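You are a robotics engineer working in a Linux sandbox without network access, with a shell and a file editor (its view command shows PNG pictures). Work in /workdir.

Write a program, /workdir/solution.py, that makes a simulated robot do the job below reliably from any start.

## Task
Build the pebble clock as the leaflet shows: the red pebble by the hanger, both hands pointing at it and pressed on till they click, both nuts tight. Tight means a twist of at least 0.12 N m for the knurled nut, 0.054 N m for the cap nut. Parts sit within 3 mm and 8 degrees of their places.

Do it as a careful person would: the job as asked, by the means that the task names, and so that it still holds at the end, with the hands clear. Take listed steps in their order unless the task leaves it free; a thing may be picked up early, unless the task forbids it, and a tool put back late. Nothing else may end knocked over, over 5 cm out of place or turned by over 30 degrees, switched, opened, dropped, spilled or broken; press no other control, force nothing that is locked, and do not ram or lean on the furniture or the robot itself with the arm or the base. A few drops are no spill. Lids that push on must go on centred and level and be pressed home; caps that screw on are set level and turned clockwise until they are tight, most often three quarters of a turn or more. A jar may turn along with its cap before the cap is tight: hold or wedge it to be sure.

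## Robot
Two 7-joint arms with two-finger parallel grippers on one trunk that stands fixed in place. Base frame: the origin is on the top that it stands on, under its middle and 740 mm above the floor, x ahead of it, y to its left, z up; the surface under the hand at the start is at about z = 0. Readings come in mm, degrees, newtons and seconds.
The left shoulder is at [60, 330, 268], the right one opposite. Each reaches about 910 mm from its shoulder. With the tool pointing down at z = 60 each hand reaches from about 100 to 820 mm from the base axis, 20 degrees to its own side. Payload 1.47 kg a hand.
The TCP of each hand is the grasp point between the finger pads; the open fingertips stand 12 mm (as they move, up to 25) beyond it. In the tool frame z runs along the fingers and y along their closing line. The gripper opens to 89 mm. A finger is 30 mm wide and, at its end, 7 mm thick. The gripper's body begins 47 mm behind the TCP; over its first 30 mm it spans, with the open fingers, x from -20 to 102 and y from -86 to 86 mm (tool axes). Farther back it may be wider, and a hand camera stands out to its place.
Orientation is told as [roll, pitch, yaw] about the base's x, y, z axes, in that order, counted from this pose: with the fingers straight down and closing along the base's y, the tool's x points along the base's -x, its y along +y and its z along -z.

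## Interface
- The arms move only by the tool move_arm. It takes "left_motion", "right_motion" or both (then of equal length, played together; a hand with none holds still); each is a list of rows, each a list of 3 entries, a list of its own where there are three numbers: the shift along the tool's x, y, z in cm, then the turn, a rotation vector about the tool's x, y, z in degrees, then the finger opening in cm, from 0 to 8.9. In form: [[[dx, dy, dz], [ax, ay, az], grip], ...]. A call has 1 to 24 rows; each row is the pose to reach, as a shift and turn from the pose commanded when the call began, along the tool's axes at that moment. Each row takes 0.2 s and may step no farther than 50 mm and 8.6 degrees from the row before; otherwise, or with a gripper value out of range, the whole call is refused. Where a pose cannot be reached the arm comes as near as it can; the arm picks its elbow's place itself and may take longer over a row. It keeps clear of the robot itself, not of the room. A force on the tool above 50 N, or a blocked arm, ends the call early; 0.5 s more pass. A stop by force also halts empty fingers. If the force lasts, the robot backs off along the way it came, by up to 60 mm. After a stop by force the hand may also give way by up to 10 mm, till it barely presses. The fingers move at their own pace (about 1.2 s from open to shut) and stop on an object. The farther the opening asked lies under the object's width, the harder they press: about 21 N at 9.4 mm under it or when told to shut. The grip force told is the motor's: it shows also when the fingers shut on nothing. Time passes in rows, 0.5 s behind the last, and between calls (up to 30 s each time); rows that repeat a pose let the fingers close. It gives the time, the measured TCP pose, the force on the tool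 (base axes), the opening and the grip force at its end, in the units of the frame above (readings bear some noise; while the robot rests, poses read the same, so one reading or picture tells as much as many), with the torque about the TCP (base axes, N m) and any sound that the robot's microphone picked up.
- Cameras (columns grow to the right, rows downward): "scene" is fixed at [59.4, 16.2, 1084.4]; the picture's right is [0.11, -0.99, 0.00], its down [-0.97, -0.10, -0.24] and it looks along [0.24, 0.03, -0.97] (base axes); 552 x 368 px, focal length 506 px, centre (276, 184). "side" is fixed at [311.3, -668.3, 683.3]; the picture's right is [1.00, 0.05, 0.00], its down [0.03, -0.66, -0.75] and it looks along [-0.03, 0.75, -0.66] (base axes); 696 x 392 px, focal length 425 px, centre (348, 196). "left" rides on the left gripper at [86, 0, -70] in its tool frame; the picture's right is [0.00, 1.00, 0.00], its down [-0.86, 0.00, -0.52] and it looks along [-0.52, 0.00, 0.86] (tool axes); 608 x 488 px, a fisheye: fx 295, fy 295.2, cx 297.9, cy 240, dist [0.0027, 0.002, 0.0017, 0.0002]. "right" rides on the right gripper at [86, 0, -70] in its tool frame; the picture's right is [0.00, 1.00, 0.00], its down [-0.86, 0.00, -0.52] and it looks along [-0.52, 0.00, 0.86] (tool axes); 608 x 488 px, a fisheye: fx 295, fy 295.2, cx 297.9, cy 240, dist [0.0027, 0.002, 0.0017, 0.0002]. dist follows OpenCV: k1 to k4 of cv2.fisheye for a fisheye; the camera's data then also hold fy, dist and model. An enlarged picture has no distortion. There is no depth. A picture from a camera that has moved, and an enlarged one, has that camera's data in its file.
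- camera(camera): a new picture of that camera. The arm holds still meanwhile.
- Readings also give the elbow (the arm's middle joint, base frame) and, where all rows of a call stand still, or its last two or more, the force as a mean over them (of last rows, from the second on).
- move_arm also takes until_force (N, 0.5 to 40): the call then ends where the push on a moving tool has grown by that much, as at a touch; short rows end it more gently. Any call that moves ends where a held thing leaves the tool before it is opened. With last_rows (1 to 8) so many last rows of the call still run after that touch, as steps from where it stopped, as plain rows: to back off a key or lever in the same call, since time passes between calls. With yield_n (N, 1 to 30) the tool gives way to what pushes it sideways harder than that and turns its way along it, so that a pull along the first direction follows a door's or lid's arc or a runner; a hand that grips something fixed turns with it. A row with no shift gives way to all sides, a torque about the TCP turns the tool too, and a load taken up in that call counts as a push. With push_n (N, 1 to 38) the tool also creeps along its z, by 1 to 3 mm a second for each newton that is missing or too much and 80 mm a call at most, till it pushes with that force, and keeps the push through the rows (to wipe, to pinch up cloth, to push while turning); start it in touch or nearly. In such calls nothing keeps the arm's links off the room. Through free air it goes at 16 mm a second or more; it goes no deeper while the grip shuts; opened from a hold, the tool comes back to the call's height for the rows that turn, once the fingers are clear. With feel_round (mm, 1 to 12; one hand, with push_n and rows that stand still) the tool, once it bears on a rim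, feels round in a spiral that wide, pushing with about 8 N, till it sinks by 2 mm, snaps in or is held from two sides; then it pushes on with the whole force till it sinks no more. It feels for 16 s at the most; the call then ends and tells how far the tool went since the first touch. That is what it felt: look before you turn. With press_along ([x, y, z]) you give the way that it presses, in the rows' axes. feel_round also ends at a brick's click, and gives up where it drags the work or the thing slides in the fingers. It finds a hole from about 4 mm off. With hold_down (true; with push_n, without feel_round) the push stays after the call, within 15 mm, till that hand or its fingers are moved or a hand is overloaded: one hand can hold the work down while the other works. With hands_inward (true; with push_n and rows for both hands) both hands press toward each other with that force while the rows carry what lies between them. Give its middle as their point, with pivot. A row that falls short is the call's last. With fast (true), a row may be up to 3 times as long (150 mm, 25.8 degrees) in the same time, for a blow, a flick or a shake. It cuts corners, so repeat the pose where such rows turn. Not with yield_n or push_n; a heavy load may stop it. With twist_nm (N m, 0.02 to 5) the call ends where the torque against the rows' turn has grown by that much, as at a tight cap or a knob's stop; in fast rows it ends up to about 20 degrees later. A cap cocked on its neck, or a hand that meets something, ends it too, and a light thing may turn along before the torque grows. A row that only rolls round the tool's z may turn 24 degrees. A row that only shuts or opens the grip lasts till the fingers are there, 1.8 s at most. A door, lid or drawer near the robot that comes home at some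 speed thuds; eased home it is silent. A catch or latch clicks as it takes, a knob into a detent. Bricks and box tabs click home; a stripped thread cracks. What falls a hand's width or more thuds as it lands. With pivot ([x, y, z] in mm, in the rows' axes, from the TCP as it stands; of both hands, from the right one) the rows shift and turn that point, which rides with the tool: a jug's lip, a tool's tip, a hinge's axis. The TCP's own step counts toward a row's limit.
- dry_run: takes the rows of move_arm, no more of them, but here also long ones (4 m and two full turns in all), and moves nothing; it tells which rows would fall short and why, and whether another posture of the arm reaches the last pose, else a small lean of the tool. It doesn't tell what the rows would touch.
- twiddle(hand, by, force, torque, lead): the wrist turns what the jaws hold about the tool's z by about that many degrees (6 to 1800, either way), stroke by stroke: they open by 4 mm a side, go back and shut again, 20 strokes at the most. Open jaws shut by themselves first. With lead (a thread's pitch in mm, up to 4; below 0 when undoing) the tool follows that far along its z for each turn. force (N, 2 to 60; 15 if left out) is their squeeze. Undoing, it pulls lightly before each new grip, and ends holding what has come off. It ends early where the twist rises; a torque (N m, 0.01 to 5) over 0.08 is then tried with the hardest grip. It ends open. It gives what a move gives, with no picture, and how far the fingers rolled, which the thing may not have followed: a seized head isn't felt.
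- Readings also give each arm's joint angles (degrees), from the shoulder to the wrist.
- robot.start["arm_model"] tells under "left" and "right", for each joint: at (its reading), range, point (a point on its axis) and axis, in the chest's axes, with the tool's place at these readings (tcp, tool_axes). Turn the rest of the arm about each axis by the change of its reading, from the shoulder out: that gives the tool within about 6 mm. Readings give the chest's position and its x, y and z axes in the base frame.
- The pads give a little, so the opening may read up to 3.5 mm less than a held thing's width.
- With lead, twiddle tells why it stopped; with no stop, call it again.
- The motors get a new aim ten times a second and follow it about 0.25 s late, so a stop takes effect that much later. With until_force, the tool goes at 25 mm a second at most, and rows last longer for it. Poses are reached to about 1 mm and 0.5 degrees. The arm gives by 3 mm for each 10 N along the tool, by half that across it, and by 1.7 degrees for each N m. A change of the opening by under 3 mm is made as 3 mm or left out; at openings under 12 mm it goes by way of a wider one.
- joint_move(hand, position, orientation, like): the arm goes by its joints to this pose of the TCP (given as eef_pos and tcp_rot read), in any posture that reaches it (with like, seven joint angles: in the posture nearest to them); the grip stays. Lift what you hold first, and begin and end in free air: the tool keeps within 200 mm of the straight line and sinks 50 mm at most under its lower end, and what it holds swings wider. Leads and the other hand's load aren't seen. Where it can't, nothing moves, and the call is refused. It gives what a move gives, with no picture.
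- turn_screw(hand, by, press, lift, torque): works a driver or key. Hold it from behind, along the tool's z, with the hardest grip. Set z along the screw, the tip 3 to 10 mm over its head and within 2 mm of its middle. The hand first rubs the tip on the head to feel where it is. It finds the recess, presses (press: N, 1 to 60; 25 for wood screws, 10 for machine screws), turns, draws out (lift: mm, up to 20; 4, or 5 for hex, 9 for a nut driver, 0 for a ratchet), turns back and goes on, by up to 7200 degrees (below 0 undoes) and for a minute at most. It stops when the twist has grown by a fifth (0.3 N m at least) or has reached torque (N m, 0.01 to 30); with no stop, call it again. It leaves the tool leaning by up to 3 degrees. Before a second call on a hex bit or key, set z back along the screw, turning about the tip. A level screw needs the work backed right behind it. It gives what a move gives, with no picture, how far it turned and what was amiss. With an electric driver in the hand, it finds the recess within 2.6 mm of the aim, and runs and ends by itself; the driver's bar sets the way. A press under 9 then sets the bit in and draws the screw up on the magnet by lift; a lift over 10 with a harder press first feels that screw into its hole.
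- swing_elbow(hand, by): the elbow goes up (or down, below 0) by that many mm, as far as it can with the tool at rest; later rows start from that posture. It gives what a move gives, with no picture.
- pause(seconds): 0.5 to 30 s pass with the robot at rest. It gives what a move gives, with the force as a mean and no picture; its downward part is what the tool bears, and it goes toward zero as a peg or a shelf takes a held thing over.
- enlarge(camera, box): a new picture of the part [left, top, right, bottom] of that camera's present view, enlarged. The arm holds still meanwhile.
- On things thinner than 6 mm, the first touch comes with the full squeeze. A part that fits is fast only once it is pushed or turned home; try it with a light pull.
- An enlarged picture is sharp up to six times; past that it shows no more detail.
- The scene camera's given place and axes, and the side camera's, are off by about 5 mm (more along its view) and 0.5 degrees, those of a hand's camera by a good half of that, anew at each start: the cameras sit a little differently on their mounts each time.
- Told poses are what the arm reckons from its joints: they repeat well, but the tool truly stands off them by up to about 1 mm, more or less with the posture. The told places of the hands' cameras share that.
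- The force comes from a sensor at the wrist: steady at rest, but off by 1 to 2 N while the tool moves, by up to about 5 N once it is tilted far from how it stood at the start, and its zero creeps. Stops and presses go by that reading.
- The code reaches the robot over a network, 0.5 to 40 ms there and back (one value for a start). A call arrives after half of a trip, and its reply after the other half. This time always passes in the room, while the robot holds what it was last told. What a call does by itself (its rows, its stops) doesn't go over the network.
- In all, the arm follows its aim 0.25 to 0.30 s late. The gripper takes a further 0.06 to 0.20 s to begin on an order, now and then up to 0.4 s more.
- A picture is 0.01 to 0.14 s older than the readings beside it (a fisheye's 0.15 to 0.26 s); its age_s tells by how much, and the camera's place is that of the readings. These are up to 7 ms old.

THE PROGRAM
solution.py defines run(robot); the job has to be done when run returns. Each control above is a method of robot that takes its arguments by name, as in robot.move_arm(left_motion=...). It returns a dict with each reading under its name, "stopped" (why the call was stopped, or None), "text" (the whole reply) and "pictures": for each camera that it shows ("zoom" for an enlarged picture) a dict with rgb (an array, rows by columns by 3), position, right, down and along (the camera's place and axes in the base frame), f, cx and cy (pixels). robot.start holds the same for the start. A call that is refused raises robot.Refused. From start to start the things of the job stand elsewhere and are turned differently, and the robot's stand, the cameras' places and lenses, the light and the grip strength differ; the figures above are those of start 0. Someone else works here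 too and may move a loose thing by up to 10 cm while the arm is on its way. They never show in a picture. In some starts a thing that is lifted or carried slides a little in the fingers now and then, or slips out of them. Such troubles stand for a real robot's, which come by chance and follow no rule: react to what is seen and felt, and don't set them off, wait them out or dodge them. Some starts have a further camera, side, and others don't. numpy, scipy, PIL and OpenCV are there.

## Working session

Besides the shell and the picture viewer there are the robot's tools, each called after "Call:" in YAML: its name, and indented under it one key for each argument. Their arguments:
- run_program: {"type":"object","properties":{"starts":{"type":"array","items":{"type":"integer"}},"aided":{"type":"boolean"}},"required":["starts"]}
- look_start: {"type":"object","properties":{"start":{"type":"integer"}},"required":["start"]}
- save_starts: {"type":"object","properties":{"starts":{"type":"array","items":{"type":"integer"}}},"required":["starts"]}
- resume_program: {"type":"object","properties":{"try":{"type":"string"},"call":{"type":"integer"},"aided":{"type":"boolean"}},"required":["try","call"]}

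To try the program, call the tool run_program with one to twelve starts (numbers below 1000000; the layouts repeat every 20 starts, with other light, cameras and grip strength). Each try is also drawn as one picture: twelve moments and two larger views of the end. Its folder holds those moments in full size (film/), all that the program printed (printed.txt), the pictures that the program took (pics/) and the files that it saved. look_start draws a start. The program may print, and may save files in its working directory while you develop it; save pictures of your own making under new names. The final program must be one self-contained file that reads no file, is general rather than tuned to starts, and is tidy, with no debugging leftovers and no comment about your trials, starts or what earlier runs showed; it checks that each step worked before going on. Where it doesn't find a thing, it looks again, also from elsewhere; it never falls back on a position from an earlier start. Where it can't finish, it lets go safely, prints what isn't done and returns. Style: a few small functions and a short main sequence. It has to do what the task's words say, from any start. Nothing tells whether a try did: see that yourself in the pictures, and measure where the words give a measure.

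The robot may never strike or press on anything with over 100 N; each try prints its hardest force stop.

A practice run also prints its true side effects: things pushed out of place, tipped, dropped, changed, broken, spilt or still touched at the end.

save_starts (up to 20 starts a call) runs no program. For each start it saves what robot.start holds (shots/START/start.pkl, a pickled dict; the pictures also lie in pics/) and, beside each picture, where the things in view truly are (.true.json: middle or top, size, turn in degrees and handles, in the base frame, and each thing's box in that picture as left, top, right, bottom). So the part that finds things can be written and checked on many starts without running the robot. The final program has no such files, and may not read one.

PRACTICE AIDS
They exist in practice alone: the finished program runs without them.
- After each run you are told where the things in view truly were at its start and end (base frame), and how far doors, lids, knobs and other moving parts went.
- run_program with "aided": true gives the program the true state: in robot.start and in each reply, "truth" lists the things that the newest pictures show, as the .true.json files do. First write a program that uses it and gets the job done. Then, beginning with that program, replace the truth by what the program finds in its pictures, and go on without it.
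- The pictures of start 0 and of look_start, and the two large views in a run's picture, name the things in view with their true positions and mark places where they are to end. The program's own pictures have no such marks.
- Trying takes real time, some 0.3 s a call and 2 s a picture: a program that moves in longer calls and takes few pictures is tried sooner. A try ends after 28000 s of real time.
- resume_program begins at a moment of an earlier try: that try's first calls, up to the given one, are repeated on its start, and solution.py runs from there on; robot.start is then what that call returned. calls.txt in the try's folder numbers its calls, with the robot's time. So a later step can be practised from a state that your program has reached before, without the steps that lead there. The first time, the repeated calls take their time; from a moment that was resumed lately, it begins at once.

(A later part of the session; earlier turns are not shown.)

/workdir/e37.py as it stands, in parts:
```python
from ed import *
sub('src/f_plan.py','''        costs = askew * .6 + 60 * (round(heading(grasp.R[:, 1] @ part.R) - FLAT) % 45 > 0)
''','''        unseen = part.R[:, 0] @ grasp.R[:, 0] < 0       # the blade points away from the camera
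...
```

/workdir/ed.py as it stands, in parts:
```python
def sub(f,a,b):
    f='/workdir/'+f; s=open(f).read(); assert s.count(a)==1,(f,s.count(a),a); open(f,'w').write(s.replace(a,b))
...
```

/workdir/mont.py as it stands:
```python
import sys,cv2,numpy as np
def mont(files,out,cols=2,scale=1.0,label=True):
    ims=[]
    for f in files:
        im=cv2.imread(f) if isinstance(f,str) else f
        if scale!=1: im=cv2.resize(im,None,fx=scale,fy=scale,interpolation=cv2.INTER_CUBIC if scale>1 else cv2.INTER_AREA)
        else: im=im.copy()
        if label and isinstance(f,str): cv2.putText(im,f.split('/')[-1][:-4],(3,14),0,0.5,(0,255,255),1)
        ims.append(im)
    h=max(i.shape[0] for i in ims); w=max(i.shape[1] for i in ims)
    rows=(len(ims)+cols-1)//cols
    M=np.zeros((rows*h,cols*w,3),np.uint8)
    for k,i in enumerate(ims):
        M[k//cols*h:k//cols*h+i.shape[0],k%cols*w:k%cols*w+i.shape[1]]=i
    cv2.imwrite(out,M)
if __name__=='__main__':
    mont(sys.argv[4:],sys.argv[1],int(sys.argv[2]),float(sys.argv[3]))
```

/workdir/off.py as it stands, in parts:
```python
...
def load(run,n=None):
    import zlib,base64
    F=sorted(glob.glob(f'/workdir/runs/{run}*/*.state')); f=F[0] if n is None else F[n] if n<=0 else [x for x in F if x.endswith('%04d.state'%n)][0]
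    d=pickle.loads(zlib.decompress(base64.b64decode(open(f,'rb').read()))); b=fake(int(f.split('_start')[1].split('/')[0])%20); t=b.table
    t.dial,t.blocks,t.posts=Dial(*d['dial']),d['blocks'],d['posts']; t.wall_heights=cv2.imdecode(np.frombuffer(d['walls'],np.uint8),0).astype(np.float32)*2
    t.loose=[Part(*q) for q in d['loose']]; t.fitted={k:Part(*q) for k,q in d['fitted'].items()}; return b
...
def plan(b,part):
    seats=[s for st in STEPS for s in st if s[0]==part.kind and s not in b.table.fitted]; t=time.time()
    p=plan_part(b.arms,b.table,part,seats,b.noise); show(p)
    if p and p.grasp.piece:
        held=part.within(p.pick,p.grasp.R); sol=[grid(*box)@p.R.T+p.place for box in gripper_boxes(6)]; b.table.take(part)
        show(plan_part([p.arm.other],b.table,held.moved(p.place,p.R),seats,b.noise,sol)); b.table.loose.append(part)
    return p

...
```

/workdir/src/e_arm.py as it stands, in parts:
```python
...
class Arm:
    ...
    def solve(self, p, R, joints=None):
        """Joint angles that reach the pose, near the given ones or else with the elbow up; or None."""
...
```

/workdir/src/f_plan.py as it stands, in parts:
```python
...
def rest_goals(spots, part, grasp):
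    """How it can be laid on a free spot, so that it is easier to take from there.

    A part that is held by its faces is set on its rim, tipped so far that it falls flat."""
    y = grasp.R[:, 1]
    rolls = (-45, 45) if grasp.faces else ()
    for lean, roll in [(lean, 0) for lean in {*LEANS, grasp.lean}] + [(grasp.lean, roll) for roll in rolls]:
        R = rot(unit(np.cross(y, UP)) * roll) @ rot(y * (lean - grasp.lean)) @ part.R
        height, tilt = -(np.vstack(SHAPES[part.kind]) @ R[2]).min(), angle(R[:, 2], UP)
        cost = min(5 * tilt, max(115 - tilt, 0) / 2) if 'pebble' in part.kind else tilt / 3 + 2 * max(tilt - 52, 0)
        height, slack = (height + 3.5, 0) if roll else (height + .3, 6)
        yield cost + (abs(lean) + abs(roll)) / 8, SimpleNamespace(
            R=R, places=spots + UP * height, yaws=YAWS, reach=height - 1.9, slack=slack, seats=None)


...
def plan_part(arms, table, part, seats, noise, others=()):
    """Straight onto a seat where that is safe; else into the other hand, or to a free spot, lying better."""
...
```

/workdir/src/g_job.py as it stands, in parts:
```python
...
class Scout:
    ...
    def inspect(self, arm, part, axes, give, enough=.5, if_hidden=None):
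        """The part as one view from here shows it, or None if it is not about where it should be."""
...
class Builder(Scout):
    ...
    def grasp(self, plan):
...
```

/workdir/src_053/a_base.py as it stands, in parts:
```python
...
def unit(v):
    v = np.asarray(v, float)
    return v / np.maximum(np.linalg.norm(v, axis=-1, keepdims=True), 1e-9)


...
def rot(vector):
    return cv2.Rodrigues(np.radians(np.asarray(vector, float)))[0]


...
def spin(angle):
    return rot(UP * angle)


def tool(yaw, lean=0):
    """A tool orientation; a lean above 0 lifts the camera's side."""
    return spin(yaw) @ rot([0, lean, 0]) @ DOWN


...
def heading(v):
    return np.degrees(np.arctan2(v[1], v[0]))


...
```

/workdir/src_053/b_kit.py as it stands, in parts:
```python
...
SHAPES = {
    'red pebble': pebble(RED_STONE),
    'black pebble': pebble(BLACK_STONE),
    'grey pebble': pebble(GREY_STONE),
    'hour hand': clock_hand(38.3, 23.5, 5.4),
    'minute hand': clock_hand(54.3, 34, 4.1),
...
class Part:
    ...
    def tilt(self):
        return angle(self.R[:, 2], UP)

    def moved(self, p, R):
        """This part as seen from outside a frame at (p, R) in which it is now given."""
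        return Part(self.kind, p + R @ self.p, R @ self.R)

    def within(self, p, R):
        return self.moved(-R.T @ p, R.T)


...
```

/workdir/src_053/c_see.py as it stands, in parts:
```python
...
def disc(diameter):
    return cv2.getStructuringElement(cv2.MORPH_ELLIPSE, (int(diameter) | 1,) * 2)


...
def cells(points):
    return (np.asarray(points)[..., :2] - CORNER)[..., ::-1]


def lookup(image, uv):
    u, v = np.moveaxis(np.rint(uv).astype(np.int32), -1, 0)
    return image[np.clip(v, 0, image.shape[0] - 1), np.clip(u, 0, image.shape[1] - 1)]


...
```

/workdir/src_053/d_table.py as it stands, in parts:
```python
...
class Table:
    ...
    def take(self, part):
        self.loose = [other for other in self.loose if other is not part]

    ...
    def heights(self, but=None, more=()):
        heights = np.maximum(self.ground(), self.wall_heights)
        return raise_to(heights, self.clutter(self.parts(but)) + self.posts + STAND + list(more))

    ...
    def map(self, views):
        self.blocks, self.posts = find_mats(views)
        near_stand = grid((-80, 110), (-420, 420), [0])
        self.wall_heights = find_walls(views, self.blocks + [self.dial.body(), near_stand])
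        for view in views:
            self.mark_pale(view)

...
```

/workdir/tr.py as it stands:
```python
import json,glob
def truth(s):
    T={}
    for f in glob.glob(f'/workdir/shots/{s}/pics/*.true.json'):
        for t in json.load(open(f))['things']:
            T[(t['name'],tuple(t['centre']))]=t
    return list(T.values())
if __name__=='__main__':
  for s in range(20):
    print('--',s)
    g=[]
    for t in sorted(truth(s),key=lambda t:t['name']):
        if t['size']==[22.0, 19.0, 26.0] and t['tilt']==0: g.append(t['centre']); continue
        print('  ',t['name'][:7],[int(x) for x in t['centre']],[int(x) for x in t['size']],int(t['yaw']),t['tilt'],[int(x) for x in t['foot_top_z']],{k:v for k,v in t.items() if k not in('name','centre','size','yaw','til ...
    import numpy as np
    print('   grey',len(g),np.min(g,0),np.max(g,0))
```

```bash
cd /workdir && cat src/e_arm.py; cat dev.py; cat off.py; cat t50.py; cat fn.sh; cat mk.sh
```

```text
# ---------------------------------------------------------------- the arms

class Space:
    """Tells how closely the hand and its camera's rays pass the things in a height map."""

    def __init__(self, heights):
        self.grown = functools.cache(lambda margin: cv2.dilate(heights, disc(2 * margin + 1)))

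    def room(self, points, *margins):
        """How high the points stand over the things, these being widened by each margin."""
        uv = cells(points)
        return [(points[..., 2] - lookup(self.grown(margin), uv)).min(-1) for margin in margins]

    def crowding(self, places, R, hand):
        """A cost for each place of the TCP: nothing with room all round, infinite in touch."""
        fingers, body = (np.float32(places)[..., None, :] + np.float32(points @ R.T) for points in hand)
        touch, close, near = self.room(fingers, 1, 3, 6)
        body_touch, body_near = self.room(body, 6, 12)
        cost = 14 * (close < 1) + 4 * (near < 1) + 3 * (touch < 1.6) + 10 * (body_near < 10)
        return np.where((touch < 1) | (body_touch < 4), np.inf, cost)

    def obstruction(self, target, way):
        """A cost for what stands before and behind a part that is seen from this direction."""
        steps = np.arange(-16, 200, 4.)
        rays = target + circle(11, 5, 8)[:, None] + steps[:, None] * way
        blocked = rays[..., 2] < lookup(self.grown(1), cells(rays))
        behind = blocked & (steps < 0) & (rays[..., 2] > target[2] - 3)
        return 70 * (blocked & (steps > 8)).any(1).mean() + 15 * behind.any(1).mean()


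class Arm:
    def __init__(self, robot, readings, name):
        self.robot, self.readings, self.name = robot, readings, name
        self.mount, self.bias, self.white = np.zeros(6), np.zeros(3), np.full(3, 200.)
        self.opening, self.parked, self.clicks = min(self.gap(), OPEN), False, 0
        self.other = self.plan = None
        self.side, self.lens = (1 if name == 'left' else -1), robot.start['pictures'][name]
        model, chest = robot.start['arm_model'][name], np.array(robot.start['chest position'])
        self.zero, self.limits = np.array(model['at']), np.array(model['range'])
        self.points, self.axes = model['point'] + chest, unit(model['axis'])
        self.tcp, self.tool_axes = model['tcp'] + chest, np.array(model['tool_axes']).T
        self.shoulder, self.home = self.points[0] * [1, 1, 0], np.array([310, 260 * self.side, 420.])

    def call(self, control, **arguments):
        reply = getattr(self.robot, control)(**arguments)
        self.readings.update(reply)
        self.clicks += 'snap' in reply['text']
        if 'left the tool' in (reply['stopped'] or ''):
            raise Trouble('the part slipped out of the fingers')
        return reply

    def read(self, key):
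        return np.array(self.readings[f'{self.name}_{key}'], float)

    def pose(self):
        return self.read('eef_pos') + self.bias, Rotation.from_euler('xyz', self.read('tcp_rot'), degrees=True).as_matrix() @ DOWN

    def gap(self):
        return float(self.read('finger_gap'))

    def holds(self):
        return self.read('grip_force') > 5 and self.gap() > self.opening + 1.5

    def solids(self):
        p, R = self.pose()
        return [grid(*box) @ R.T + p for box in gripper_boxes(self.gap())]

    def forward(self, joints):
        """The tool's pose, and the joints' points and axes."""
        R, shift, points, axes = np.eye(3), np.zeros(3), [], []
        for point, axis, turn in zip(self.points, self.axes, joints - self.zero):
            points.append(R @ point + shift)
            axes.append(R @ axis)
            R = R @ rot(axis * turn)
            shift = points[-1] - R @ point
        return R @ self.tcp + shift, R @ self.tool_axes, np.array(points), np.array(axes)

    def balls(self, joints):
        """The middles of balls, 100 mm across, that cover the forearm, the wrist and the hand."""
        p, R, points, _ = self.forward(joints)
        hand = np.array([[0, 0, -15], [0, 0, -85], [62, 0, -82], [0, 0, -170], [0, 0, -240]]) @ R.T + p
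        return np.vstack([np.linspace(points[3], points[4], 7), hand])

    def clearance(self, joints):
        """How well the arm keeps off the scene camera's pole and the other arm's shoulder."""
        balls = self.balls(joints)[:, :2]
        return min(dist(balls, [-10, 0]).min() - 100, dist(balls, [80, -310 * self.side]).min() - 178)

    def facing(self, p):
        """The easy posture turned towards a point."""
        return np.array([heading(p - self.shoulder) * self.axes[0, 2], 0, 0, 110, 0, 70, 0])

    def neutral(self, p):
        """The tool's yaw over a point with the last joint in the middle of its range."""
        return heading(self.forward(self.facing(p))[1][:, 1]) - 90

    def solve(self, p, R, joints=None):
        """Joint angles that reach the pose, near the given ones or else with the elbow up; or None."""
        if joints is None:
            joints = self.facing(p)
            _, S, _, axes = self.forward(joints)
            joints[6] = wrap(heading(R[:, 1]) - heading(S[:, 1])) * np.sign(axes[6, 2])
        weights = np.array([1, 1, .05, 1, 1, 1, 1])
        for _ in range(25):
            tcp, S, points, axes = self.forward(joints)
            error = np.r_[p - tcp, cv2.Rodrigues(R @ S.T)[0][:, 0] * 200]
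            if np.linalg.norm(error) < .5:
                return joints
            J = np.r_[np.cross(axes, tcp - points).T, axes.T * 200]
            step = np.degrees(weights * (J.T @ np.linalg.solve(J * weights @ J.T + 30 * np.eye(6), error)))
            joints = np.clip(joints + step / max(1, abs(step).max() / 25), *(self.limits + [4, -4]).T)
        return None

    def strain(self, p, R, haste=0):
        """A cost for a pose: for joints near their ends, a long reach, or nearness to the stand."""
        joints = self.solve(p, R)
        if joints is None or self.clearance(joints) < 0:
            return np.inf
        over = np.r_[abs(joints[[2, 4, 6]]) - [25, 90, 140], joints[3] - 164, 45 - joints[3], 7 - joints[5] / 2]
        place = (dist(p[:2], self.shoulder[:2]) - 520) / 15, (170 - np.hypot(*p[:2])) / 4
        return np.maximum(np.r_[over, place, haste * abs(joints - self.read('joint angles')).max()], 0).sum()

    def rows(self, rows, **options):
        motion = [[(shift / 10).tolist(), turn.tolist(), self.opening / 10] for shift, turn in rows]
        return self.call('move_arm', **{self.name + '_motion': motion}, **options)

    def stay(self, count, **options):
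        return self.rows([(np.zeros(3), np.zeros(3))] * count, **options)

    def grip(self, opening):
        self.opening = float(opening)
        self.stay(1)

    def push(self, force, **options):
        """Presses straight down with this force."""
        return self.stay(5, push_n=force, press_along=(-UP @ self.pose()[1]).tolist(), **options)

    def move(self, *poses, rest=0, step=45, **options):
        """Goes through the poses along straight lines; tells why it stopped early, if it did."""
        steps, self.parked = [], False
        for (p0, R0), (p1, R1) in zip((self.pose(), *poses), poses):
            turn = rotvec(R0.T @ R1)
            count = int(np.ceil(max(dist(p0, p1) / step, np.linalg.norm(turn) / 7.8) - .01))
            steps += [(p0 + (p1 - p0) * k / count, R0 @ rot(turn * k / count)) for k in range(1, count + 1)]
        steps = (steps or [poses[-1]]) + [poses[-1]] * rest
        for first in range(0, len(steps), 22):
            p0, R0 = self.pose()
            rows = [((p - p0) @ R0, rotvec(R0.T @ R)) for p, R in steps[first:first + 22]]
            stopped = self.rows(rows, **options)['stopped']
            if stopped or dist(self.pose()[0], steps[first + len(rows) - 1][0]) > 25:
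                return stopped or 'out of reach'
        return None

    def reach(self, *poses):
        if self.move(*poses, rest=2):
            raise Trouble(f'the {self.name} arm did not get where it should')

    def touch(self, p, R, force=2.5):
        """Goes slowly towards a pose, and tells whether it met something on the way."""
        return bool(self.move((p, R), rest=1, step=1.2, until_force=force))

    def approach(self, p, R, complaint):
        """Goes down to a pose where nothing should be in the way."""
        if self.move((p, R), rest=1, until_force=4) and self.pose()[0][2] > p[2] + 1:
            raise Trouble(complaint)

    def align(self, p, R):
        """Goes to a nearby pose as exactly as the arm can."""
        for _ in range(4):
            self.reach((p, R))
            now, S = self.pose()
            if dist(now[:2], p[:2]) < .3 and np.linalg.norm(rotvec(S.T @ R)) < .4:
                break

    def swivel(self, pivot, by):
        """Turns the tool about the upright line through a point."""
        (p, R), turns = self.pose(), [spin(a) for a in np.linspace(0, by, int(abs(by) / 7) + 2)[1:]]
        if self.move(*[(pivot + turn @ (p - pivot), turn @ R) for turn in turns], rest=2, twist_nm=.25):
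            raise Trouble('the part does not turn')

    def route(self, p, R, space, hand):
        """The shortest free way to a pose: up and inwards, a swing of the joints, then outwards and down."""
        (p0, R0), now, then = self.pose(), self.read('joint angles'), self.solve(p, R)
        theirs = self.other.balls(self.other.read('joint angles'))

        def room(joints):
            return min(self.clearance(joints), dist(self.balls(joints)[:, None], theirs).min() - 120)

        def ways():
            for share, height in grid((0, .25, .5, 1), (0, 120, 145, 175, 215, 260, 320, 400, 480)):
                over = np.maximum([p0, p], [-np.inf, -np.inf, height])
                inner = over + share * (self.home - over) * [1, 1, 0]
                yield (dist([p0, p], over) + dist(over, inner)).sum(), (over, inner)

        def checked(over, inner):
            keys = [now, self.solve(over[0], R0, now), self.solve(inner[0], R0, now),
                    self.solve(inner[1], R, then), self.solve(over[1], R, then), then]
            if any(joints is None or joints[3] < 25 for joints in keys[1:]):
                return
            legs = [np.linspace(a, b, int(abs(b - a).max() / 3) + 2) for a, b in zip(keys, keys[1:])]
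            poses = [self.forward(joints)[:2] for joints in legs[2]]
            poses += [(q, S) for a, b, S in zip(over, inner, (R0, R)) for q in np.linspace(a, b, int(dist(a, b) / 15))]
            points = np.vstack([hand @ S.T + q for q, S in poses])
            near, wide = space.room(points, 6, 18)
            if near > 3 and points[:, 2].min() > FLOOR - 12:
                closer = min(0, room(now), room(then)) - min(map(room, np.vstack(legs)[::2]))
                if closer < 8:
                    yield 300 * (wide < 10), (over, inner, keys[3])

        return None if then is None else cheapest(ways(), checked)[1]

    def swing(self, p, R, joints, splits=3):
        """Goes to a pose by the joints; a swing that the arm refuses is made in halves."""
        turn = Rotation.from_matrix(R @ DOWN).as_euler('xyz', degrees=True)
        try:
            stopped = self.call('joint_move', hand=self.name, position=(p - self.bias).tolist(),
                                orientation=turn.tolist(), like=joints.tolist())['stopped']
        except self.robot.Refused:
            if not splits:
                raise
            half = (self.read('joint angles') + joints) / 2
            self.swing(*self.forward(half)[:2], half, splits - 1)
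            return self.swing(p, R, joints, splits - 1)
        if stopped:
            raise Trouble(f'the {self.name} arm met something')

    def withdraw(self, space, hand):
        """Backs out of a tight place, up and to the side with the most room."""
        p, R = self.pose()
        q = max(p + circle(45, 45, 8), key=lambda q: min(space.room(hand @ R.T + q, 18)[0], 30) - dist(q, self.home) / 5)
        self.move((p + 15 * UP, R), (q, R), until_force=4)

    def travel(self, p, R, space, load=()):
        """Goes to a pose through free air, round or over whatever stands between, and comes to rest."""
        hand = np.vstack([*gripper_points(*[round(max(self.opening, self.gap()))] * 2), *load])
        route = self.route(p, R, space, hand)
        if route is None and self.pose()[0][2] < self.home[2]:
            self.withdraw(space, hand)
            route = self.route(p, R, space, hand)
        if route is None:
            raise Trouble(f'the {self.name} arm has no free way')
        (over, inner, joints), (p0, R0), self.parked = route, self.pose(), False
        if dist(p0, inner[0]) > 1 or (not self.holds() and abs(self.gap() - self.opening) > 3):
            self.reach((over[0], R0), (inner[0], R0))
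        self.swing(inner[1], R, joints)
        if dist(p, inner[1]) > 1:
            self.reach((over[1], R), (p, R))
        else:
            self.call('pause', seconds=.6)

    def above(self, p, R, load=()):
        """The place over a pose from which the fingers go down to it, flat side first."""
        way = unit(UP - R[2, 1] * R[:, 1])
        lowest = p[2] + (np.vstack([*gripper_points(30, 30), *load]) @ R[2]).min()
        return p + way * max(FLOOR + 2 - lowest, 25) / way[2]

    def look(self, point, radius):
        """An enlarged view of the ball of this radius round a point."""
        p, R = self.pose()
        x, y, z = ((point - p) @ R - CAMERA) @ rot([0, -31, 0]) @ spin(90)
        middle = np.array([self.lens['cx'], self.lens['cy']]) + self.lens['f'] * np.arctan2(np.hypot(x, y), z) * unit([x, y])
        half = min(self.lens['f'] * radius / np.linalg.norm([x, y, z]), 240)
        middle = np.clip(middle, half, np.array(self.lens['rgb'].shape[1::-1]) - half)
        box = [int(edge) for edge in (*(middle - half), *(middle + half))]
        return View(self.call('enlarge', camera=self.name, box=box)['pictures']['zoom'], self)


# ======================= development harness
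import re, zlib, base64, time, traceback, contextlib, pickle
_T0=time.time(); _S=dict(truth={},n=0,clock=0)
def _f(x,k=1): return np.round(np.asarray(x,float),k).tolist()
def _log(*a): print('%4d %5d'%(time.time()-_T0,_S['clock']),*a,flush=True)
def _part(q): return None if q is None else '%s %s t%.0f h%.0f'%(q.kind[:6],_f(q.p),q.tilt(),heading(q.R[:,0] if q.tilt()<5 or 'hand' in q.kind else q.R[:,2]))
def _true(q):
    T=_S.get('now') or []
    if q is None or not T: return ''
    c=q.p+q.R@({'hour hand':[15.4,0,0],'minute hand':[23.4,0,0]}.get(q.kind,[0,0,0]) if 'pebble' not in q.kind else [0,0,(SHAPES[q.kind][0][:,2].max()-19)/2])
    t=min(T,key=lambda t:dist(t['centre'],c))
    return '| true d%s t%s y%s'%(_f(c-t['centre']),t['tilt'],t['yaw']) if dist(t['centre'],c)<25 else '| true none'
def _wrap(owner,name,after=None,before=None):
    old=owner[name] if isinstance(owner,dict) else getattr(owner,name)
    def new(*a,**k):
        t=time.time()
        if before: before(*a,**k)
        r=old(*a,**k); _S['dt']=time.time()-t
< truncated lines 288-322 >
...iews,**more):
    D=[dict(rgb=cv2.imencode('.png',v.rgb.round().astype(np.uint8))[1],f=v.f,c=v.centre,p=v.p,A=v.A,pose=v.pose,gap=v.gap,white=v.arm.white,hid=getattr(v,'hid',None)) for v in views]
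    pickle.dump((D,more),open('%04d_%s.pk'%(_S['n'],tag.replace(' ','_')),'wb'))
def _tab(t): return dict(dial=(*t.dial.p[:2],t.dial.yaw,t.dial.p[2]),blocks=t.blocks,posts=t.posts,parts=[(q.kind,q.p,q.R) for q in t.parts()])
def _pre_locate(s,colour,near): _S['views']=[]; _S['scores']=[]; _S['kinds']=s.table.lacking(colour)
def _locate(r,s,colour,near):
    _log('locate',colour,_f(near,0),len(_S['views']),_S['views'] and _S['views'][0].arm.name[0],_S['scores'][-3:],'->',_part(r),_true(r),'%.0fs'%_S['dt']); _save('loc',_S['views'],[r])
    if DUMP or r is None or len(_S['views'])>3 or (r.tilt()>1): _dump('loc',_S['views'],colour=colour,near=near,truth=_S.get('now'),table=_tab(s.table),kinds=_S['kinds'])
def _inspect(r,s,arm,part,axes,give,*a,**k):
    v=_S['views'][-1]; q,sc=_S.pop('follow',(None,0))
    _log(' inspect #%d'%_S['n'],_part(part),'n',len(v.planes),'sc %.2f'%sc,'fill %.2f'%_S.pop('fill',-1),'OK' if r else 'NO',q and ('d',_f((q.p-part.p)@axes),_f(rotvec(q.R@part.R.T)@axes,0)),_true(q or part)); _save('ins',[v],[q,part])
    if r is None or DUMP: _dump('ins',[v],part=(part.kind,part.p,part.R),axes=axes,give=give,truth=_S.get('now'),table=_tab(s.table))
def _hold(h,piece):
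    b=h.pieces()[piece]; return min(min(15-abs(c[0]),TIP-c[2]) for c in [b[abs(b[:,1]-s)<.4].mean(0) for s in (b[:,1].min(),b[:,1].max())])
def _plan(p,arms,table,part,seats,noise,others=()):
    if p is None: return _log('PLAN none',_part(part),_S.pop('costs',0))
    h=part.within(p.pick,p.grasp.R); _S['kind']=part.kind
    _log('PLAN',_part(part),p.arm.name[0],'yaw %.0f lean %.0f roll %.0f'%(heading(p.grasp.R[:,1])-90,p.grasp.lean,np.degrees(np.arcsin(p.grasp.R[2,1]))),'off %.1f depth %.1f w %.1f'%(h.p[0],TIP-h.p[2],p.grasp.width),'hold %.1f'%_hold(h,p.grasp.piece),'->',p.seat and _f(p.seat[1:],0),_f(p.place,0),'yaw %.0f tip %.0f'%(heading(p.R[:,1])-90,angle(p.R[:,2],-UP)),'t%.0f short %.1f'%(h.moved(p.place,p.R).tilt(),p.short),'cost',_S.pop('costs',0),'%.1fs'%_S['dt'])
def _dial(r,s,arm=None):
    d=s.table.dial; T=[t for t in _S.get('now') or [] if 'dial' in t['name']]
    _log(' dial',_f(d.p),'%.1f'%d.yaw,T and ('true',_f(np.array(T[0]['centre'])-14.5*spin(T[0]['yaw']+90)[:,0])[:2],T[0]['yaw']+90))
_G=globals()
_wrap(Arm,'route',lambda r,arm,p,R,*a:(r is None or dist(r[0],r[1]).max()>1) and _log('   route',arm.name[0],_f(arm.pose()[0],0),_f(p,0),r and _f(r[1],0)))
_wrap(Arm,'swing',None,lambda arm,p,R,joints,splits=3:splits<3 and _log('   half',splits,arm.name[0],_f(arm.read('joint angles'),0),_f(joints,0),_f(p,0)))
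_ls=least_squares
def least_squares(f,x,**k):
    r=_ls(f,x,**k)
    if len(x)==10: _log(' resid %.2f %.2f'%(np.median(abs(r.fun)),np.percentile(abs(r.fun),90)))
    return r
_wrap(Arm,'call',_call); _wrap(Arm,'look',_look); _wrap(_G,'outline',_outline); _wrap(Scout,'locate',_locate,_pre_locate); _wrap(Scout,'inspect',_inspect)
_wrap(_G,'recognise',lambda r,kind,*a:_S['scores'].append((kind[:3],round(float(r[1]),2),round(float(r[2]),2))))
_wrap(_G,'follow',lambda r,*a:_S.update(follow=r)); _wrap(_G,'filled',lambda r,*a:_S.update(fill=r)); _wrap(_G,'plan_part',_plan)
_wrap(_G,'plan_move',lambda r,*a:_S.setdefault('costs',[]).append(round(float(r[0]),1)))
_wrap(Scout,'sight_dial',_dial,lambda s,arm:None); _wrap(Scout,'calibrate',lambda r,s,arm:(_log('cal',arm.name,_f(arm.mount,2),_f(arm.bias[2],2)),_dial(r,s)))
_wrap(Table,'strays',lambda r,t,views:(_log('strays',len(r),'loose',len(t.loose),'fitted',len(t.fitted)),_save('survey',views,[]),DUMP and _dump('survey',views,table=_tab(t),walls=cv2.imencode('.png',(t.wall_heights/2).astype(np.uint8))[1])))
_wrap(Table,'fit',lambda r,t,part,seat:_log('FITTED',_part(part),len(t.fitted)))
_wrap(_G,'refine_dial',lambda r,d,views,*a,**k:r is None and (_save('nodial',views,[]),_dump('nodial',views,dial=(*d.p[:2],d.yaw,d.p[2]))))
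def _state(b):
    t=b.table; P=lambda q:(q.kind,q.p,q.R)
    d=dict(arms=[(a.mount,a.bias,a.white,a.opening,a.parked) for a in b.arms],dial=(*t.dial.p[:2],t.dial.yaw,t.dial.p[2]),blocks=t.blocks,posts=t.posts,
           walls=cv2.imencode('.png',np.ceil(t.wall_heights/2).clip(0,255).astype(np.uint8))[1].tobytes(),loose=[P(q) for q in t.loose],fitted={k:P(q) for k,q in t.fitted.items()})
    open('%04d.state'%_S['n'],'wb').write(base64.b64encode(zlib.compress(pickle.dumps(d)))); _log('state',_S['n'])
_wrap(Builder,'advance',None,_state)
def _restore(b,shift):
    d=pickle.loads(zlib.decompress(base64.b64decode(STATE))); t=b.table; Scout.survey=_survey; b.calibrated=True
    for a,x in zip(b.arms,d['arms']): a.mount,a.bias,a.white,a.opening,a.parked=x
    t.dial,t.blocks,t.posts=Dial(*d['dial']),d['blocks'],d['posts']; t.wall_heights=cv2.imdecode(np.frombuffer(d['walls'],np.uint8),0).astype(np.float32)*2
    t.loose=[Part(*q) for q in d['loose']]; t.fitted={k:Part(*q) for k,q in d['fitted'].items()}
_survey=Scout.survey
if STATE: Scout.survey=_restore; _S['n']=N0
false=False; MODEL={"left": {"at": [55.75, -46.75, -31.26, 127.56, -22.36, 94.25, -148.51], "range": [[-175.0, 175.0], [-116.0, 118.0], [-175.0, 175.0], [-3.0, 181.0], [-175.0, 175.0], [-95.0, 178.0], [-175.0, 175.0]], "point": [[60.0, 330.0, 0.0], [60.0, 330.0, 0.0], [-60.1, 506.4, 200.8], [-20.3, 496.3, 233.5], [281.9, 346.4, 331.0], [281.9, 346.4, 331.0], [347.0, 306.8, 234.1]], "axis": [[0.0, 0.0, -1.0], [0.8266, 0.5628, 0.0], [0.4099, -0.602, -0.6852], [0.5065, 0.775, -0.378], [-0.8512, 0.5193, -0.0758], [0.5207, 0.8537, 0.0015], [-0.0023, -0.0004, 1.0]], "slides": [false, false, false, false, false, false, false], "tcp": [347.4, 306.9, 84.3], "tool_axes": [[-1.0, -0.0019, -0.0023], [-0.0019, 1.0, 0.0004],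 [0.0023, 0.0004, -1.0]]}, "right": {"at": [9.88, 23.09, 29.1, 82.55, -11.18, 77.3, -140.46], "range": [[-175.0, 175.0], [-116.0, 118.0], [-175.0, 175.0], [-3.0, 181.0], [-175.0, 175.0], [-95.0, 178.0], [-175.0, 175.0]], "point": [[60.0, -330.0, 0.0], [60.0, -330.0, 0.0], [173.2, -310.3, 269.6], [210.4, -277.9, 251.6], [490.7, -66.4, 250.2], [490.7, -66.4, 250.2], [549.2, -18.0, 153.2]], "axis": [[0.0, 0.0, 1.0], [-0.1716, 0.9852, 0.0], [0.3863, 0.0673, 0.9199], [-0.5907, 0.784, 0.1907], [0.7525, 0.6206, -0.2204], [-0.6359, 0.7717, 0.0017], [-0.0015, 0.0009, -1.0]], "slides": [false, false, false, false, false, false, false], "tcp": [549.0, -17.8, 3.4], "tool_axes": [[-1.0, 0.0008, 0.0015], [0.0008, 1.0, 0.0009], [-0.0015, 0.0009, -1.0]]}}
_wrap(Builder,'gauge',lambda r,*a:_log(' gauge',_f(r)))
_run=run
def run(robot):
    if 'left' not in robot.start['pictures']:
        for c in ('left','right'): robot.start['pictures'][c]=robot.camera(camera=c)['pictures'][c]
        _S['n']+=2
        robot.start.setdefault('arm_model',MODEL)
    if ONLY:
        keep=[[s for s in step if ONLY(s)] for step in STEPS]
        Table.open_seats=lambda t:next(filter(None,([s for s in st if s not in t.fitted] for st in keep)),[])
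    if SKIP_GREY:
        g=Scout.gather; Scout.gather=lambda s,strays:g(s,[x for x in strays if x[1][1]<190])
    with open('log.txt','w') as f, contextlib.redirect_stdout(f):
        try: _run(robot)
        except Exception: traceback.print_exc(file=f)
        _log('end')
    L=open('log.txt').read().split('\n')
    print('\n'.join(['%s x%d'%(l[:110].replace('Looking again: ',''),L.count(l)) for l in dict.fromkeys(L) if l.startswith(('Looking','Not done','The clock','Traceback','While'))]+L[-2:]))
_adv=Builder.advance
def _advance(b):
    _S['adv']=_S.get('adv',0)+1
    if _S['adv']>globals().get('STOP',999): raise KeyboardInterrupt
    return _adv(b)
Builder.advance=_advance
_run0=_run
def _run(robot):
    try: _run0(robot)
    except KeyboardInterrupt: pass

_seating=Builder.seating
def _inject(b,plan):
    p,R=_seating(b,plan)
    if globals().get('INJECT') and 'hand' in plan.part.kind:
        a=np.random.default_rng(_S['n']).choice([0,0,-7,7,-12,12,20,-20]); hub=plan.held.moved(p,R); _log(' inject',a)
        p,R=hub.p+spin(a)@(p-hub.p),spin(a)@R; plan.held=hub.within(p,R)
    return p,R
Builder.seating=_inject
_lift=Builder.lift
def _drop(b,plan):
    _lift(b,plan); k=plan.part.kind
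    if k in globals().get('DROP',()) and not _S.get('dropped'+k):
        _S['dropped'+k]=True; arm=plan.arm; g=np.random.default_rng(_S['n']+int(1000*b.table.dial.p[0])); p,R=arm.pose()
        q=p+(b.table.dial.p-p)*[1,1,0]*g.uniform(0,1)+UP*15+g.normal(0,10,3)*[1,1,0]
        arm.move((p+UP*15,R),(q,R@rot([0,-g.choice([0,25,50]),0])),rest=1); _log('DROP',k,_f(q,0)); arm.grip(40); arm.call('pause',seconds=2)
        raise Trouble('dropped on purpose')
Builder.lift=_drop
import glob,pickle,time,sys
exec(''.join(open(f).read() for f in sorted(glob.glob('/workdir/src/[a-g]_*.py'))))
from tr import truth
from mont import mont
class FA:
    def __init__(s): s.mount=np.zeros(6); s.bias=np.zeros(3); s.white=np.full(3,200.)
    def pose(s): return s._p
    def gap(s): return s._g
def old(f,arm,gap=88.8):
    d=pickle.load(open(f,'rb')); arm._p=d['pose']; arm._g=gap; A=d['A']
    return View(dict(rgb=d['rgb'],f=d['f'],cx=d['c'][0],cy=d['c'][1],position=d['p'],right=A[:,0],down=A[:,1],along=A[:,2]),arm)
def white(views,dial):
    for a in set(v.arm for v in views): whiten(a,dial,views)
def fake(s):
    r=SimpleNamespace(start=pickle.load(open(f'shots/{s}/start.pkl','rb')),Refused=KeyError); return Builder(r)
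def undump(f):
    D,more=pickle.load(open(f,'rb')); V=[]
    for d in D:
        v=View.__new__(View); a=FA(); a.white=d['white']; v.arm=a; v.rgb=(d['rgb'] if d['rgb'].ndim==3 else cv2.imdecode(d['rgb'],1)).astype(np.float32); v.shape=v.rgb.shape[:2]; v.f=d['f']; v.centre=d['c']; v.p=d['p']; v.A=d['A']; v.pose=d['pose']; v.gap=d['gap']; v.hid=d['hid']; v.told=(v.p,v.A); v.dial=v.walls=np.ones(v.shape,bool); v.hidden=v.cover([grid(*box)@v.pose[1].T+v.pose[0] for box in gripper_boxes(v.gap)[:7]]); V.append(v)
    return V,more
def draw(v,parts=(),mask=None):
    im=v.rgb[:,:,::-1].astype(np.uint8).copy()
    if mask is not None: cv2.drawContours(im,contours(mask),-1,(0,255,0),1)
    for q in parts:
        cv2.drawContours(im,contours(v.cover(q.pieces())),-1,(0,0,255),1)
    return im

def untab(d):
    t=Table(); t.dial=Dial(*d['dial']); t.blocks=d['blocks']; t.posts=d['posts']; t.loose=[Part(*x) for x in d['parts']]; return t
def load(run,n=None):
    import zlib,base64
    F=sorted(glob.glob(f'/workdir/runs/{run}*/*.state')); f=F[0] if n is None else F[n] if n<=0 else [x for x in F if x.endswith('%04d.state'%n)][0]
    d=pickle.loads(zlib.decompress(base64.b64decode(open(f,'rb').read()))); b=fake(int(f.split('_start')[1].split('/')[0])%20); t=b.table
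    t.dial,t.blocks,t.posts=Dial(*d['dial']),d['blocks'],d['posts']; t.wall_heights=cv2.imdecode(np.frombuffer(d['walls'],np.uint8),0).astype(np.float32)*2
    t.loose=[Part(*q) for q in d['loose']]; t.fitted={k:Part(*q) for k,q in d['fitted'].items()}; return b
_pm=plan_move; COST=[]
def plan_move(*a):
    r=_pm(*a); COST.append(round(float(r[0]),1)); return r
def show(p):
    c=COST[:]; COST.clear()
    if p is None: return print('  none',c)
    h=p.part.within(p.pick,p.grasp.R); b=h.pieces()[p.grasp.piece]; hold=min(min(15-abs(c[0]),TIP-c[2]) for c in [b[abs(b[:,1]-s)<.4].mean(0) for s in (b[:,1].min(),b[:,1].max())])
    q=p.arm.solve(p.place,p.R)
    print('  ',p.part.kind[:6],p.part.p.round(),'t%.0f'%p.part.tilt(),p.arm.name[0],'yaw %.0f lean %.0f off %.1f dep %.1f hold %.1f'%(heading(p.grasp.R[:,1])-90,p.grasp.lean,h.p[0],TIP-h.p[2],hold),'PEG' if p.grasp.piece else 'seat' if p.seat else 'rest',p.place.round(),'t%.0f'%h.moved(p.place,p.R).tilt(),c,q.round() if p.grasp.piece else '')
def plan(b,part):
    seats=[s for st in STEPS for s in st if s[0]==part.kind and s not in b.table.fitted]; t=time.time()
    p=plan_part(b.arms,b.table,part,seats,b.noise); show(p)
    if p and p.grasp.piece:
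        held=part.within(p.pick,p.grasp.R); sol=[grid(*box)@p.R.T+p.place for box in gripper_boxes(6)]; b.table.take(part)
        show(plan_part([p.arm.other],b.table,held.moved(p.place,p.R),seats,b.noise,sol)); b.table.loose.append(part)
    return p

def first_survey(run):
    import json,zlib,base64
    d=glob.glob(f'/workdir/runs/{run}')[0]; st=pickle.loads(zlib.decompress(base64.b64decode(open(sorted(glob.glob(d+'/*.state'))[0],'rb').read())))
    arms=[FA(),FA()]
    for a,x in zip(arms,st['arms']): a.mount,a.bias,a.white=x[:3]
    V=[]
    for k,z in enumerate(sorted(glob.glob(d+'/pics/*_zoom.json'),key=lambda s:int(s.split('/')[-1].split('_')[0]))[:8]):
        c=json.load(open(z)); c['rgb']=cv2.imread(z[:-4]+'png')[:,:,::-1]; a=arms[k//4]
        A=np.array([c['right'],c['down'],c['along']]).T
        # the tool pose is only roughly known from the picture: hide the lower rim
        a.solids=lambda:[]; v=View(c,a); v.hidden[-36:]=True; V.append(v)
    return V,Dial(*st['dial']),arms
import sys
from off import *
import off,zlib,base64
def states(run):
    for d in sorted(glob.glob(f'runs/{run}_start*')):
        L=open(d+'/log.txt').read().split('\n')
        for i,l in enumerate(L):
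            if 'PLAN hour' in l or 'PLAN minute' in l:
                n=int([x for x in L[:i] if ' state ' in x][-1].split()[-1]); yield d[5:],n,'hour hand' if 'hour' in l else 'minute hand'
for run,n,kind in states('046'):
    try: b=load(run,n)
    except Exception as e: print(run,e); continue
    part=[q for q in b.table.loose if q.kind==kind][0]
    for a in b.arms: a.readings[a.name+'_joint angles']=a.solve(np.array([260,560*a.side,300.]),tool(-135+45*a.side))
    seats=[(kind,0.,0.)]; p=plan_part(b.arms,b.table,part,seats,b.noise)
    print(run[4:],kind[:3],'t%.0f'%part.tilt(),p and (p.arm.name[0],'seat' if p.seat else 'rest','lean',p.grasp.lean,'blade %.2f'%(part.R[:,0]@p.grasp.R[:,0]),'dep %.1f'%(TIP-part.within(p.pick,p.grasp.R).p[2])),COST[:]); COST.clear()
f () 
{ 
    grep -m${5:-1} -B$3 -A$4 "$2" runs/${RUN:-042}_start$1/log.txt | grep -v "^--\|state" | sed -E "s/^ *[0-9]+ +[0-9]+ +//; s/'until_force'/uf/; s/'push_n'/pn/; s/'feel_round'/fr/; s/, / /g; s/-0\.0/0/g; s/\.0([] ,)])/\1/g" | cut -c1-${W:-200};
    echo
}
pl () { for r in runs/$1_start*; do echo ${r#runs/} $(grep "PLAN\|Looking" $r/log.txt | sed -E 's/.*PLAN none.*/NONE/; s/.*PLAN (...).*\] t([0-9]+) h.*-> (None)?.*/\1\2\3/; s/Looking.*/!/; s/None/R/' | tr '\n' ' ' | cut -c1-260); done; }
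#!/bin/bash
# mk.sh -> clean solution.py;  mk.sh dev [opts] [RUNPREFIX NNNN] -> with harness (and a saved state)
cd /workdir
cat src/[a-g]_*.py > solution.py
if [ "$1" = dev ]; then printf '\nVERBOSE=False; ONLY=None; SKIP_GREY=False; DUMP=False; STATE=None\n%s\n' "$2" >> solution.py
  if [ -n "$3" ]; then printf 'N0=%d; STATE="%s"\n' $((10#$4)) "$(cat runs/$3*/$(printf %04d $((10#$4))).state)" >> solution.py; fi
  cat dev.py >> solution.py; fi
python3 -c "import runpy; runpy.run_path('solution.py')" && wc -l solution.py
```

```bash
cd /workdir && . ./fn.sh; RUN=056 W=200 f 68 'DROP' 1 22; RUN=056 W=200 f 69 'PLAN cap' 0 0 8; ls runs/056_start68/*.state runs/056_start69/*.state | tr '\n' ' '
```

```text
#176 l 3 {uf: 6} [274 -204.7 100.7] [0 0 136] F [-0.1 -0.3 -0.4] g20.8/28 [z77 t0 y85]
DROP knurled nut [313 -104 116]
#178 l 1 {} [312.8 -103.8 116.1] [0 -25 136] F [-0.7 -0.3 0.5] g40.0/0 [z4 t180 y74]
Looking again: dropped on purpose
strays 31 loose 7 fitted 0
locate brass [258 -70 9] 4 r [('knu' 0.76 0.71) ('cap' 0.59 0.28)] -> knurle [257.3 -66.1 4.1] t0 h104 | true d[0.3 -1.1 0.1] t180 y74 23s
PLAN none knurle [257.3 -66.1 4.1] t0 h104 [inf inf]
Looking again: a part is out of reach
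strays 32 loose 7 fitted 0
locate brass [256 -70 9] 5 r [('knu' 0.76 0.73) ('cap' 0.58 0.29)] -> knurle [257.4 -66.6 4.2] t0 h-151 | true d[0.4 -1.6 0.2] t180 y74 20s
PLAN none knurle [257.4 -66.6 4.2] t0 h-151 [inf inf]
Looking again: a part is out of reach
strays 26 loose 7 fitted 0
locate brass [257 -69 9] 4 r [('knu' 0.77 0.74) ('cap' 0.58 0.28)] -> knurle [257.3 -66.3 4.2] t0 h59 | true d[0.3 -1.3 0.2] t180 y74 14s
PLAN none knurle [257.3 -66.3 4.2] t0 h59 [inf inf]
Looking again: a part is out of reach
strays 32 loose 7 fitted 0
locate brass [257 -70 9] 5 r [('knu' 0.76 0.73) ('cap' 0.51 0.29)] -> knurle [257.5 -66.1 4.2] t0 h-137 | true d[0.5 -1.1 0.2] t180 y74 19s
route r [455 -192 114] [542 -229 112] [[419 -209 175] [484 -237 175]]
route r [473 -224 114] [505 -213 135] [[432 -233 114] [456 -225 135]]
locate dark [541 -164 9] 5 r [('bla' 0.52 0.1) ('gre' 0.46 0.09) ('hou' 0.63 0.22)] -> None  32s

PLAN cap nu [288.9 -260.3 18.7] t0 h-75 r yaw -149 lean 0 roll 0 off 0 depth 1.2 w 13.8 hold 1.4 -> [0 0] [324 36 90] yaw -149 tip 0 t0 short 0 cost [47.2] 3.6s
PLAN cap nu [307.3 -203.1 14.9] t91 h-151 l yaw 29 lean 30 roll 0 off -10.7 depth 3.2 w 13.8 hold 2.9 -> None [505 386 30] yaw 89 tip 54 t67 short 0 cost [inf 110.3] 7.1s
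PLAN cap nu [503.4 372.3 7.2] t90 h-91 l yaw -91 lean 0 roll 0 off 10.7 depth 4.3 w 13.8 hold 4.1 -> None [475 318 32] yaw -91 tip 35 t55 short 0 cost [inf 38] 3.0s
PLAN cap nu [474.3 311.5 7.2] t89 h-90 l yaw 90 lean 20 roll 0 off -10.7 depth 4.3 w 13.8 hold 4.2 -> None [548 355 29] yaw -255 tip 54 t55 short 0 cost [inf 64] 1.9s
PLAN cap nu [550 340.3 7.3] t87 h-74 l yaw -74 lean -20 roll 0 off 10.7 depth 4.3 w 13.8 hold 3.8 -> None [474 348 31] yaw -74 tip 35 t72 short 0 cost [inf 85.1] 1.8s
PLAN cap nu [474.7 343.3 7.5] t88 h-77 l yaw -77 lean 0 roll 0 off 10.7 depth 4.3 w 13.7 hold 4.1 -> None [459 288 31] yaw -77 tip 35 t53 short 0 cost [inf 35] 1.4s
PLAN cap nu [460.3 282 7] t87 h-79 l yaw -259 lean 20 roll -0 off -10.7 depth 4.3 w 13.8 hold 4.2 -> None [506 385 29] yaw 86 tip 54 t53 short 0 cost [inf 65.3] 2.0s
PLAN cap nu [504 371.6 7.1] t89 h-95 l yaw -95 lean 0 roll 0 off 10.7 depth 5.4 w 13.8 hold 4.5 -> None [475 317 31] yaw -95 tip 35 t54 short 0.5 cost [inf 37] 1.5s

runs/056_start68/0163.state runs/056_start68/0218.state runs/056_start68/0263.state runs/056_start68/0303.state runs/056_start68/0366.state runs/056_start68/0409.state runs/056_start68/0448.state runs/056_start68/0485.state runs/056_start68/0527.state runs/056_start69/0194.state runs/056_start69/0243.state runs/056_start69/0270.state runs/056_start69/0341.state runs/056_start69/0368.state runs/056_start69/0397.state runs/056_start69/0444.state runs/056_start69/0487.state runs/056_start69/0529.state runs/056_start69/0577.state runs/056_start69/0604.state runs/056_start69/0631.state runs/056_start69/0658.state runs/056_start69/0684.state runs/056_start69/0710.state runs/056_start69/0737.state runs/056_start69/0763.state runs/056_start69/0790.state runs/056_start69/0816.state runs/056_start69/0844.state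 runs/056_start69/0870.state runs/056_start69/0896.state runs/056_start69/0923.state runs/056_start69/0950.state runs/056_start69/0973.state 
```

```bash
cd /workdir && cp -r src src_056 && python3 - <<'E'
from ed import *
import inspect,ed
print(inspect.getsource(ed))
E
cat > t60.py <<'E'
from off import *
import off
for run,n in [('056_start69',k) for k in (243,270,341,368,397,444,487,529,577,604,631,658)]:
    b=load(run,n); P=[q for q in b.table.loose if q.kind=='cap nut']
    if not P or P[0].tilt()<10: continue
    for a in b.arms: a.readings[a.name+'_joint angles']=a.solve(np.array([260,560*a.side,300.]),tool(-135+45*a.side))
    plan(b,P[0])
E
python3 t60.py
```

```text
def sub(f,a,b):
    f='/workdir/'+f; s=open(f).read(); assert s.count(a)==1,(f,s.count(a),a); open(f,'w').write(s.replace(a,b))
def cut(f,a,b,new):
    f='/workdir/'+f; s=open(f).read(); assert s.count(a)==1,(f,s.count(a),a); i=s.index(a); j=s.index(b,i) if b else len(s); open(f,'w').write(s[:i]+new+s[j:])

   cap nu [ 307. -203.   15.] t91 l yaw 29 lean 30 off -10.7 dep 3.2 hold 2.9 rest [505. 386.  30.] t67 [inf, 102.0] 
   cap nu [503. 372.   7.] t90 l yaw -91 lean 0 off 10.7 dep 4.3 hold 4.1 rest [475. 318.  32.] t55 [inf, 37.2] 
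   cap nu [474. 312.   7.] t89 l yaw 90 lean 20 off -10.7 dep 4.3 hold 4.2 rest [550. 355.  29.] t55 [inf, 63.0] 
   cap nu [550. 340.   7.] t87 l yaw -74 lean -20 off 10.7 dep 4.3 hold 3.8 rest [474. 348.  31.] t72 [inf, 84.1] 
```

```bash
cd /workdir && python3 - <<'E'
from ed import *
sub('src/f_plan.py',"""    y = grasp.R[:, 1]
    rolls = (-45, 45) if grasp.faces else ()
""","""    y, size = grasp.R[:, 1], np.ptp(SHAPES[part.kind][0], axis=0)
    tipping, rolls = heading(size[::-2]), (-45, 45) if grasp.faces else ()
""")
sub('src/f_plan.py',"""        cost = min(5 * tilt, max(115 - tilt, 0) / 2) if 'pebble' in part.kind else tilt / 3 + 2 * max(tilt - 52, 0)
""","""        if 'pebble' in part.kind:
            cost = min(5 * tilt, max(115 - tilt, 0) / 2)
        else:
            cost = tilt / 3 + np.interp(tilt - tipping, (-10, 0, 130), (0, 60, 190))
""")
E
cat > t61.py <<'E'
from off import *
import off,sys
from multiprocessing import Pool
def one(seed):
    g=np.random.default_rng(seed)
    b=load('056_start69',368); b.table.loose=[q for q in b.table.loose if q.kind!='cap nut']
    for a in b.arms: a.readings[a.name+'_joint angles']=a.solve(np.array([260,560*a.side,300.]),tool(-135+45*a.side))
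    H=b.table.heights()
    while True:
        p=np.array([g.uniform(150,520),g.uniform(-400,400),0]); 
        if lookup(cv2.dilate(H,disc(31)),cells(p))==lookup(cv2.erode(H,disc(31)),cells(p))<36: break
    p[2]=lookup(H,cells(p))+6.9
    part=Part('cap nut',p,spin(g.uniform(0,360))@rot([0,90,0])); out=[p.round().tolist()]
    for k in range(6):
        b.table.loose.append(part)
        pl=plan_part(b.arms,b.table,part,[('cap nut',0.,0.)],b.noise); b.table.take(part)
        if pl is None: out.append('none'); break
        q=part.within(pl.pick,pl.grasp.R).moved(pl.place,pl.R); out.append('%s l%d t%.0f c%.0f'%(pl.arm.name[0],pl.grasp.lean,q.tilt(),COST[-1]))
        if q.tilt()<44: break
        part=Part('cap nut',np.r_[q.p[:2]+unit(q.R[:2,2])*5,6.9],spin(heading(q.R[:,2]))@rot([0,90,0]))
    return out
with Pool(8) as P:
    for r in P.map(one,range(24)): print(r)
E
nproc; time python3 t61.py
```

```text
2
[[165.0, -387.0, 7.0], 'r l-35 t35 c60']
[[339.0, 360.0, 27.0], 'l l0 t36 c39']
[[247.0, -161.0, 15.0], 'l l0 t36 c45']
[[182.0, -211.0, 7.0], 'r l-35 t90 c172', 'r l0 t36 c34']
[[511.0, -335.0, 7.0], 'r l10 t45 c85', 'r l0 t36 c42']
[[448.0, 246.0, 7.0], 'r l46 t34 c55']
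[[287.0, -100.0, 7.0], 'none']
[[381.0, 318.0, 27.0], 'l l0 t36 c42']
[[472.0, -87.0, 7.0], 'r l-10 t34 c79']
[[472.0, -171.0, 7.0], 'l l0 t36 c60']
[[504.0, -234.0, 7.0], 'r l0 t36 c34']
[[373.0, -377.0, 7.0], 'none']
[[220.0, -257.0, 15.0], 'r l54 t36 c77']
[[470.0, 284.0, 7.0], 'l l20 t64 c133', 'l l0 t55 c98', 'l l-10 t65 c123', 'l l0 t55 c113', 'l l0 t36 c35']
[[457.0, -111.0, 7.0], 'r l-10 t34 c62']
[[277.0, -364.0, 7.0], 'r l-20 t75 c144', 'r l46 t34 c76']
[[185.0, -122.0, 7.0], 'l l0 t55 c102', 'l l0 t36 c47']
[[463.0, -271.0, 7.0], 'none']
[[298.0, 174.0, 7.0], 'r l-10 t34 c54']
[[306.0, 341.0, 27.0], 'l l0 t36 c52']
[[254.0, -31.0, 41.0], 'l l0 t36 c42']
[[517.0, -232.0, 7.0], 'r l0 t36 c35']
[[183.0, 123.0, 7.0], 'l l0 t36 c66']
[[407.0, 113.0, 41.0], 'l l30 t40 c91']
real	0m55.776s
user	1m45.306s
sys	0m0.957s
```

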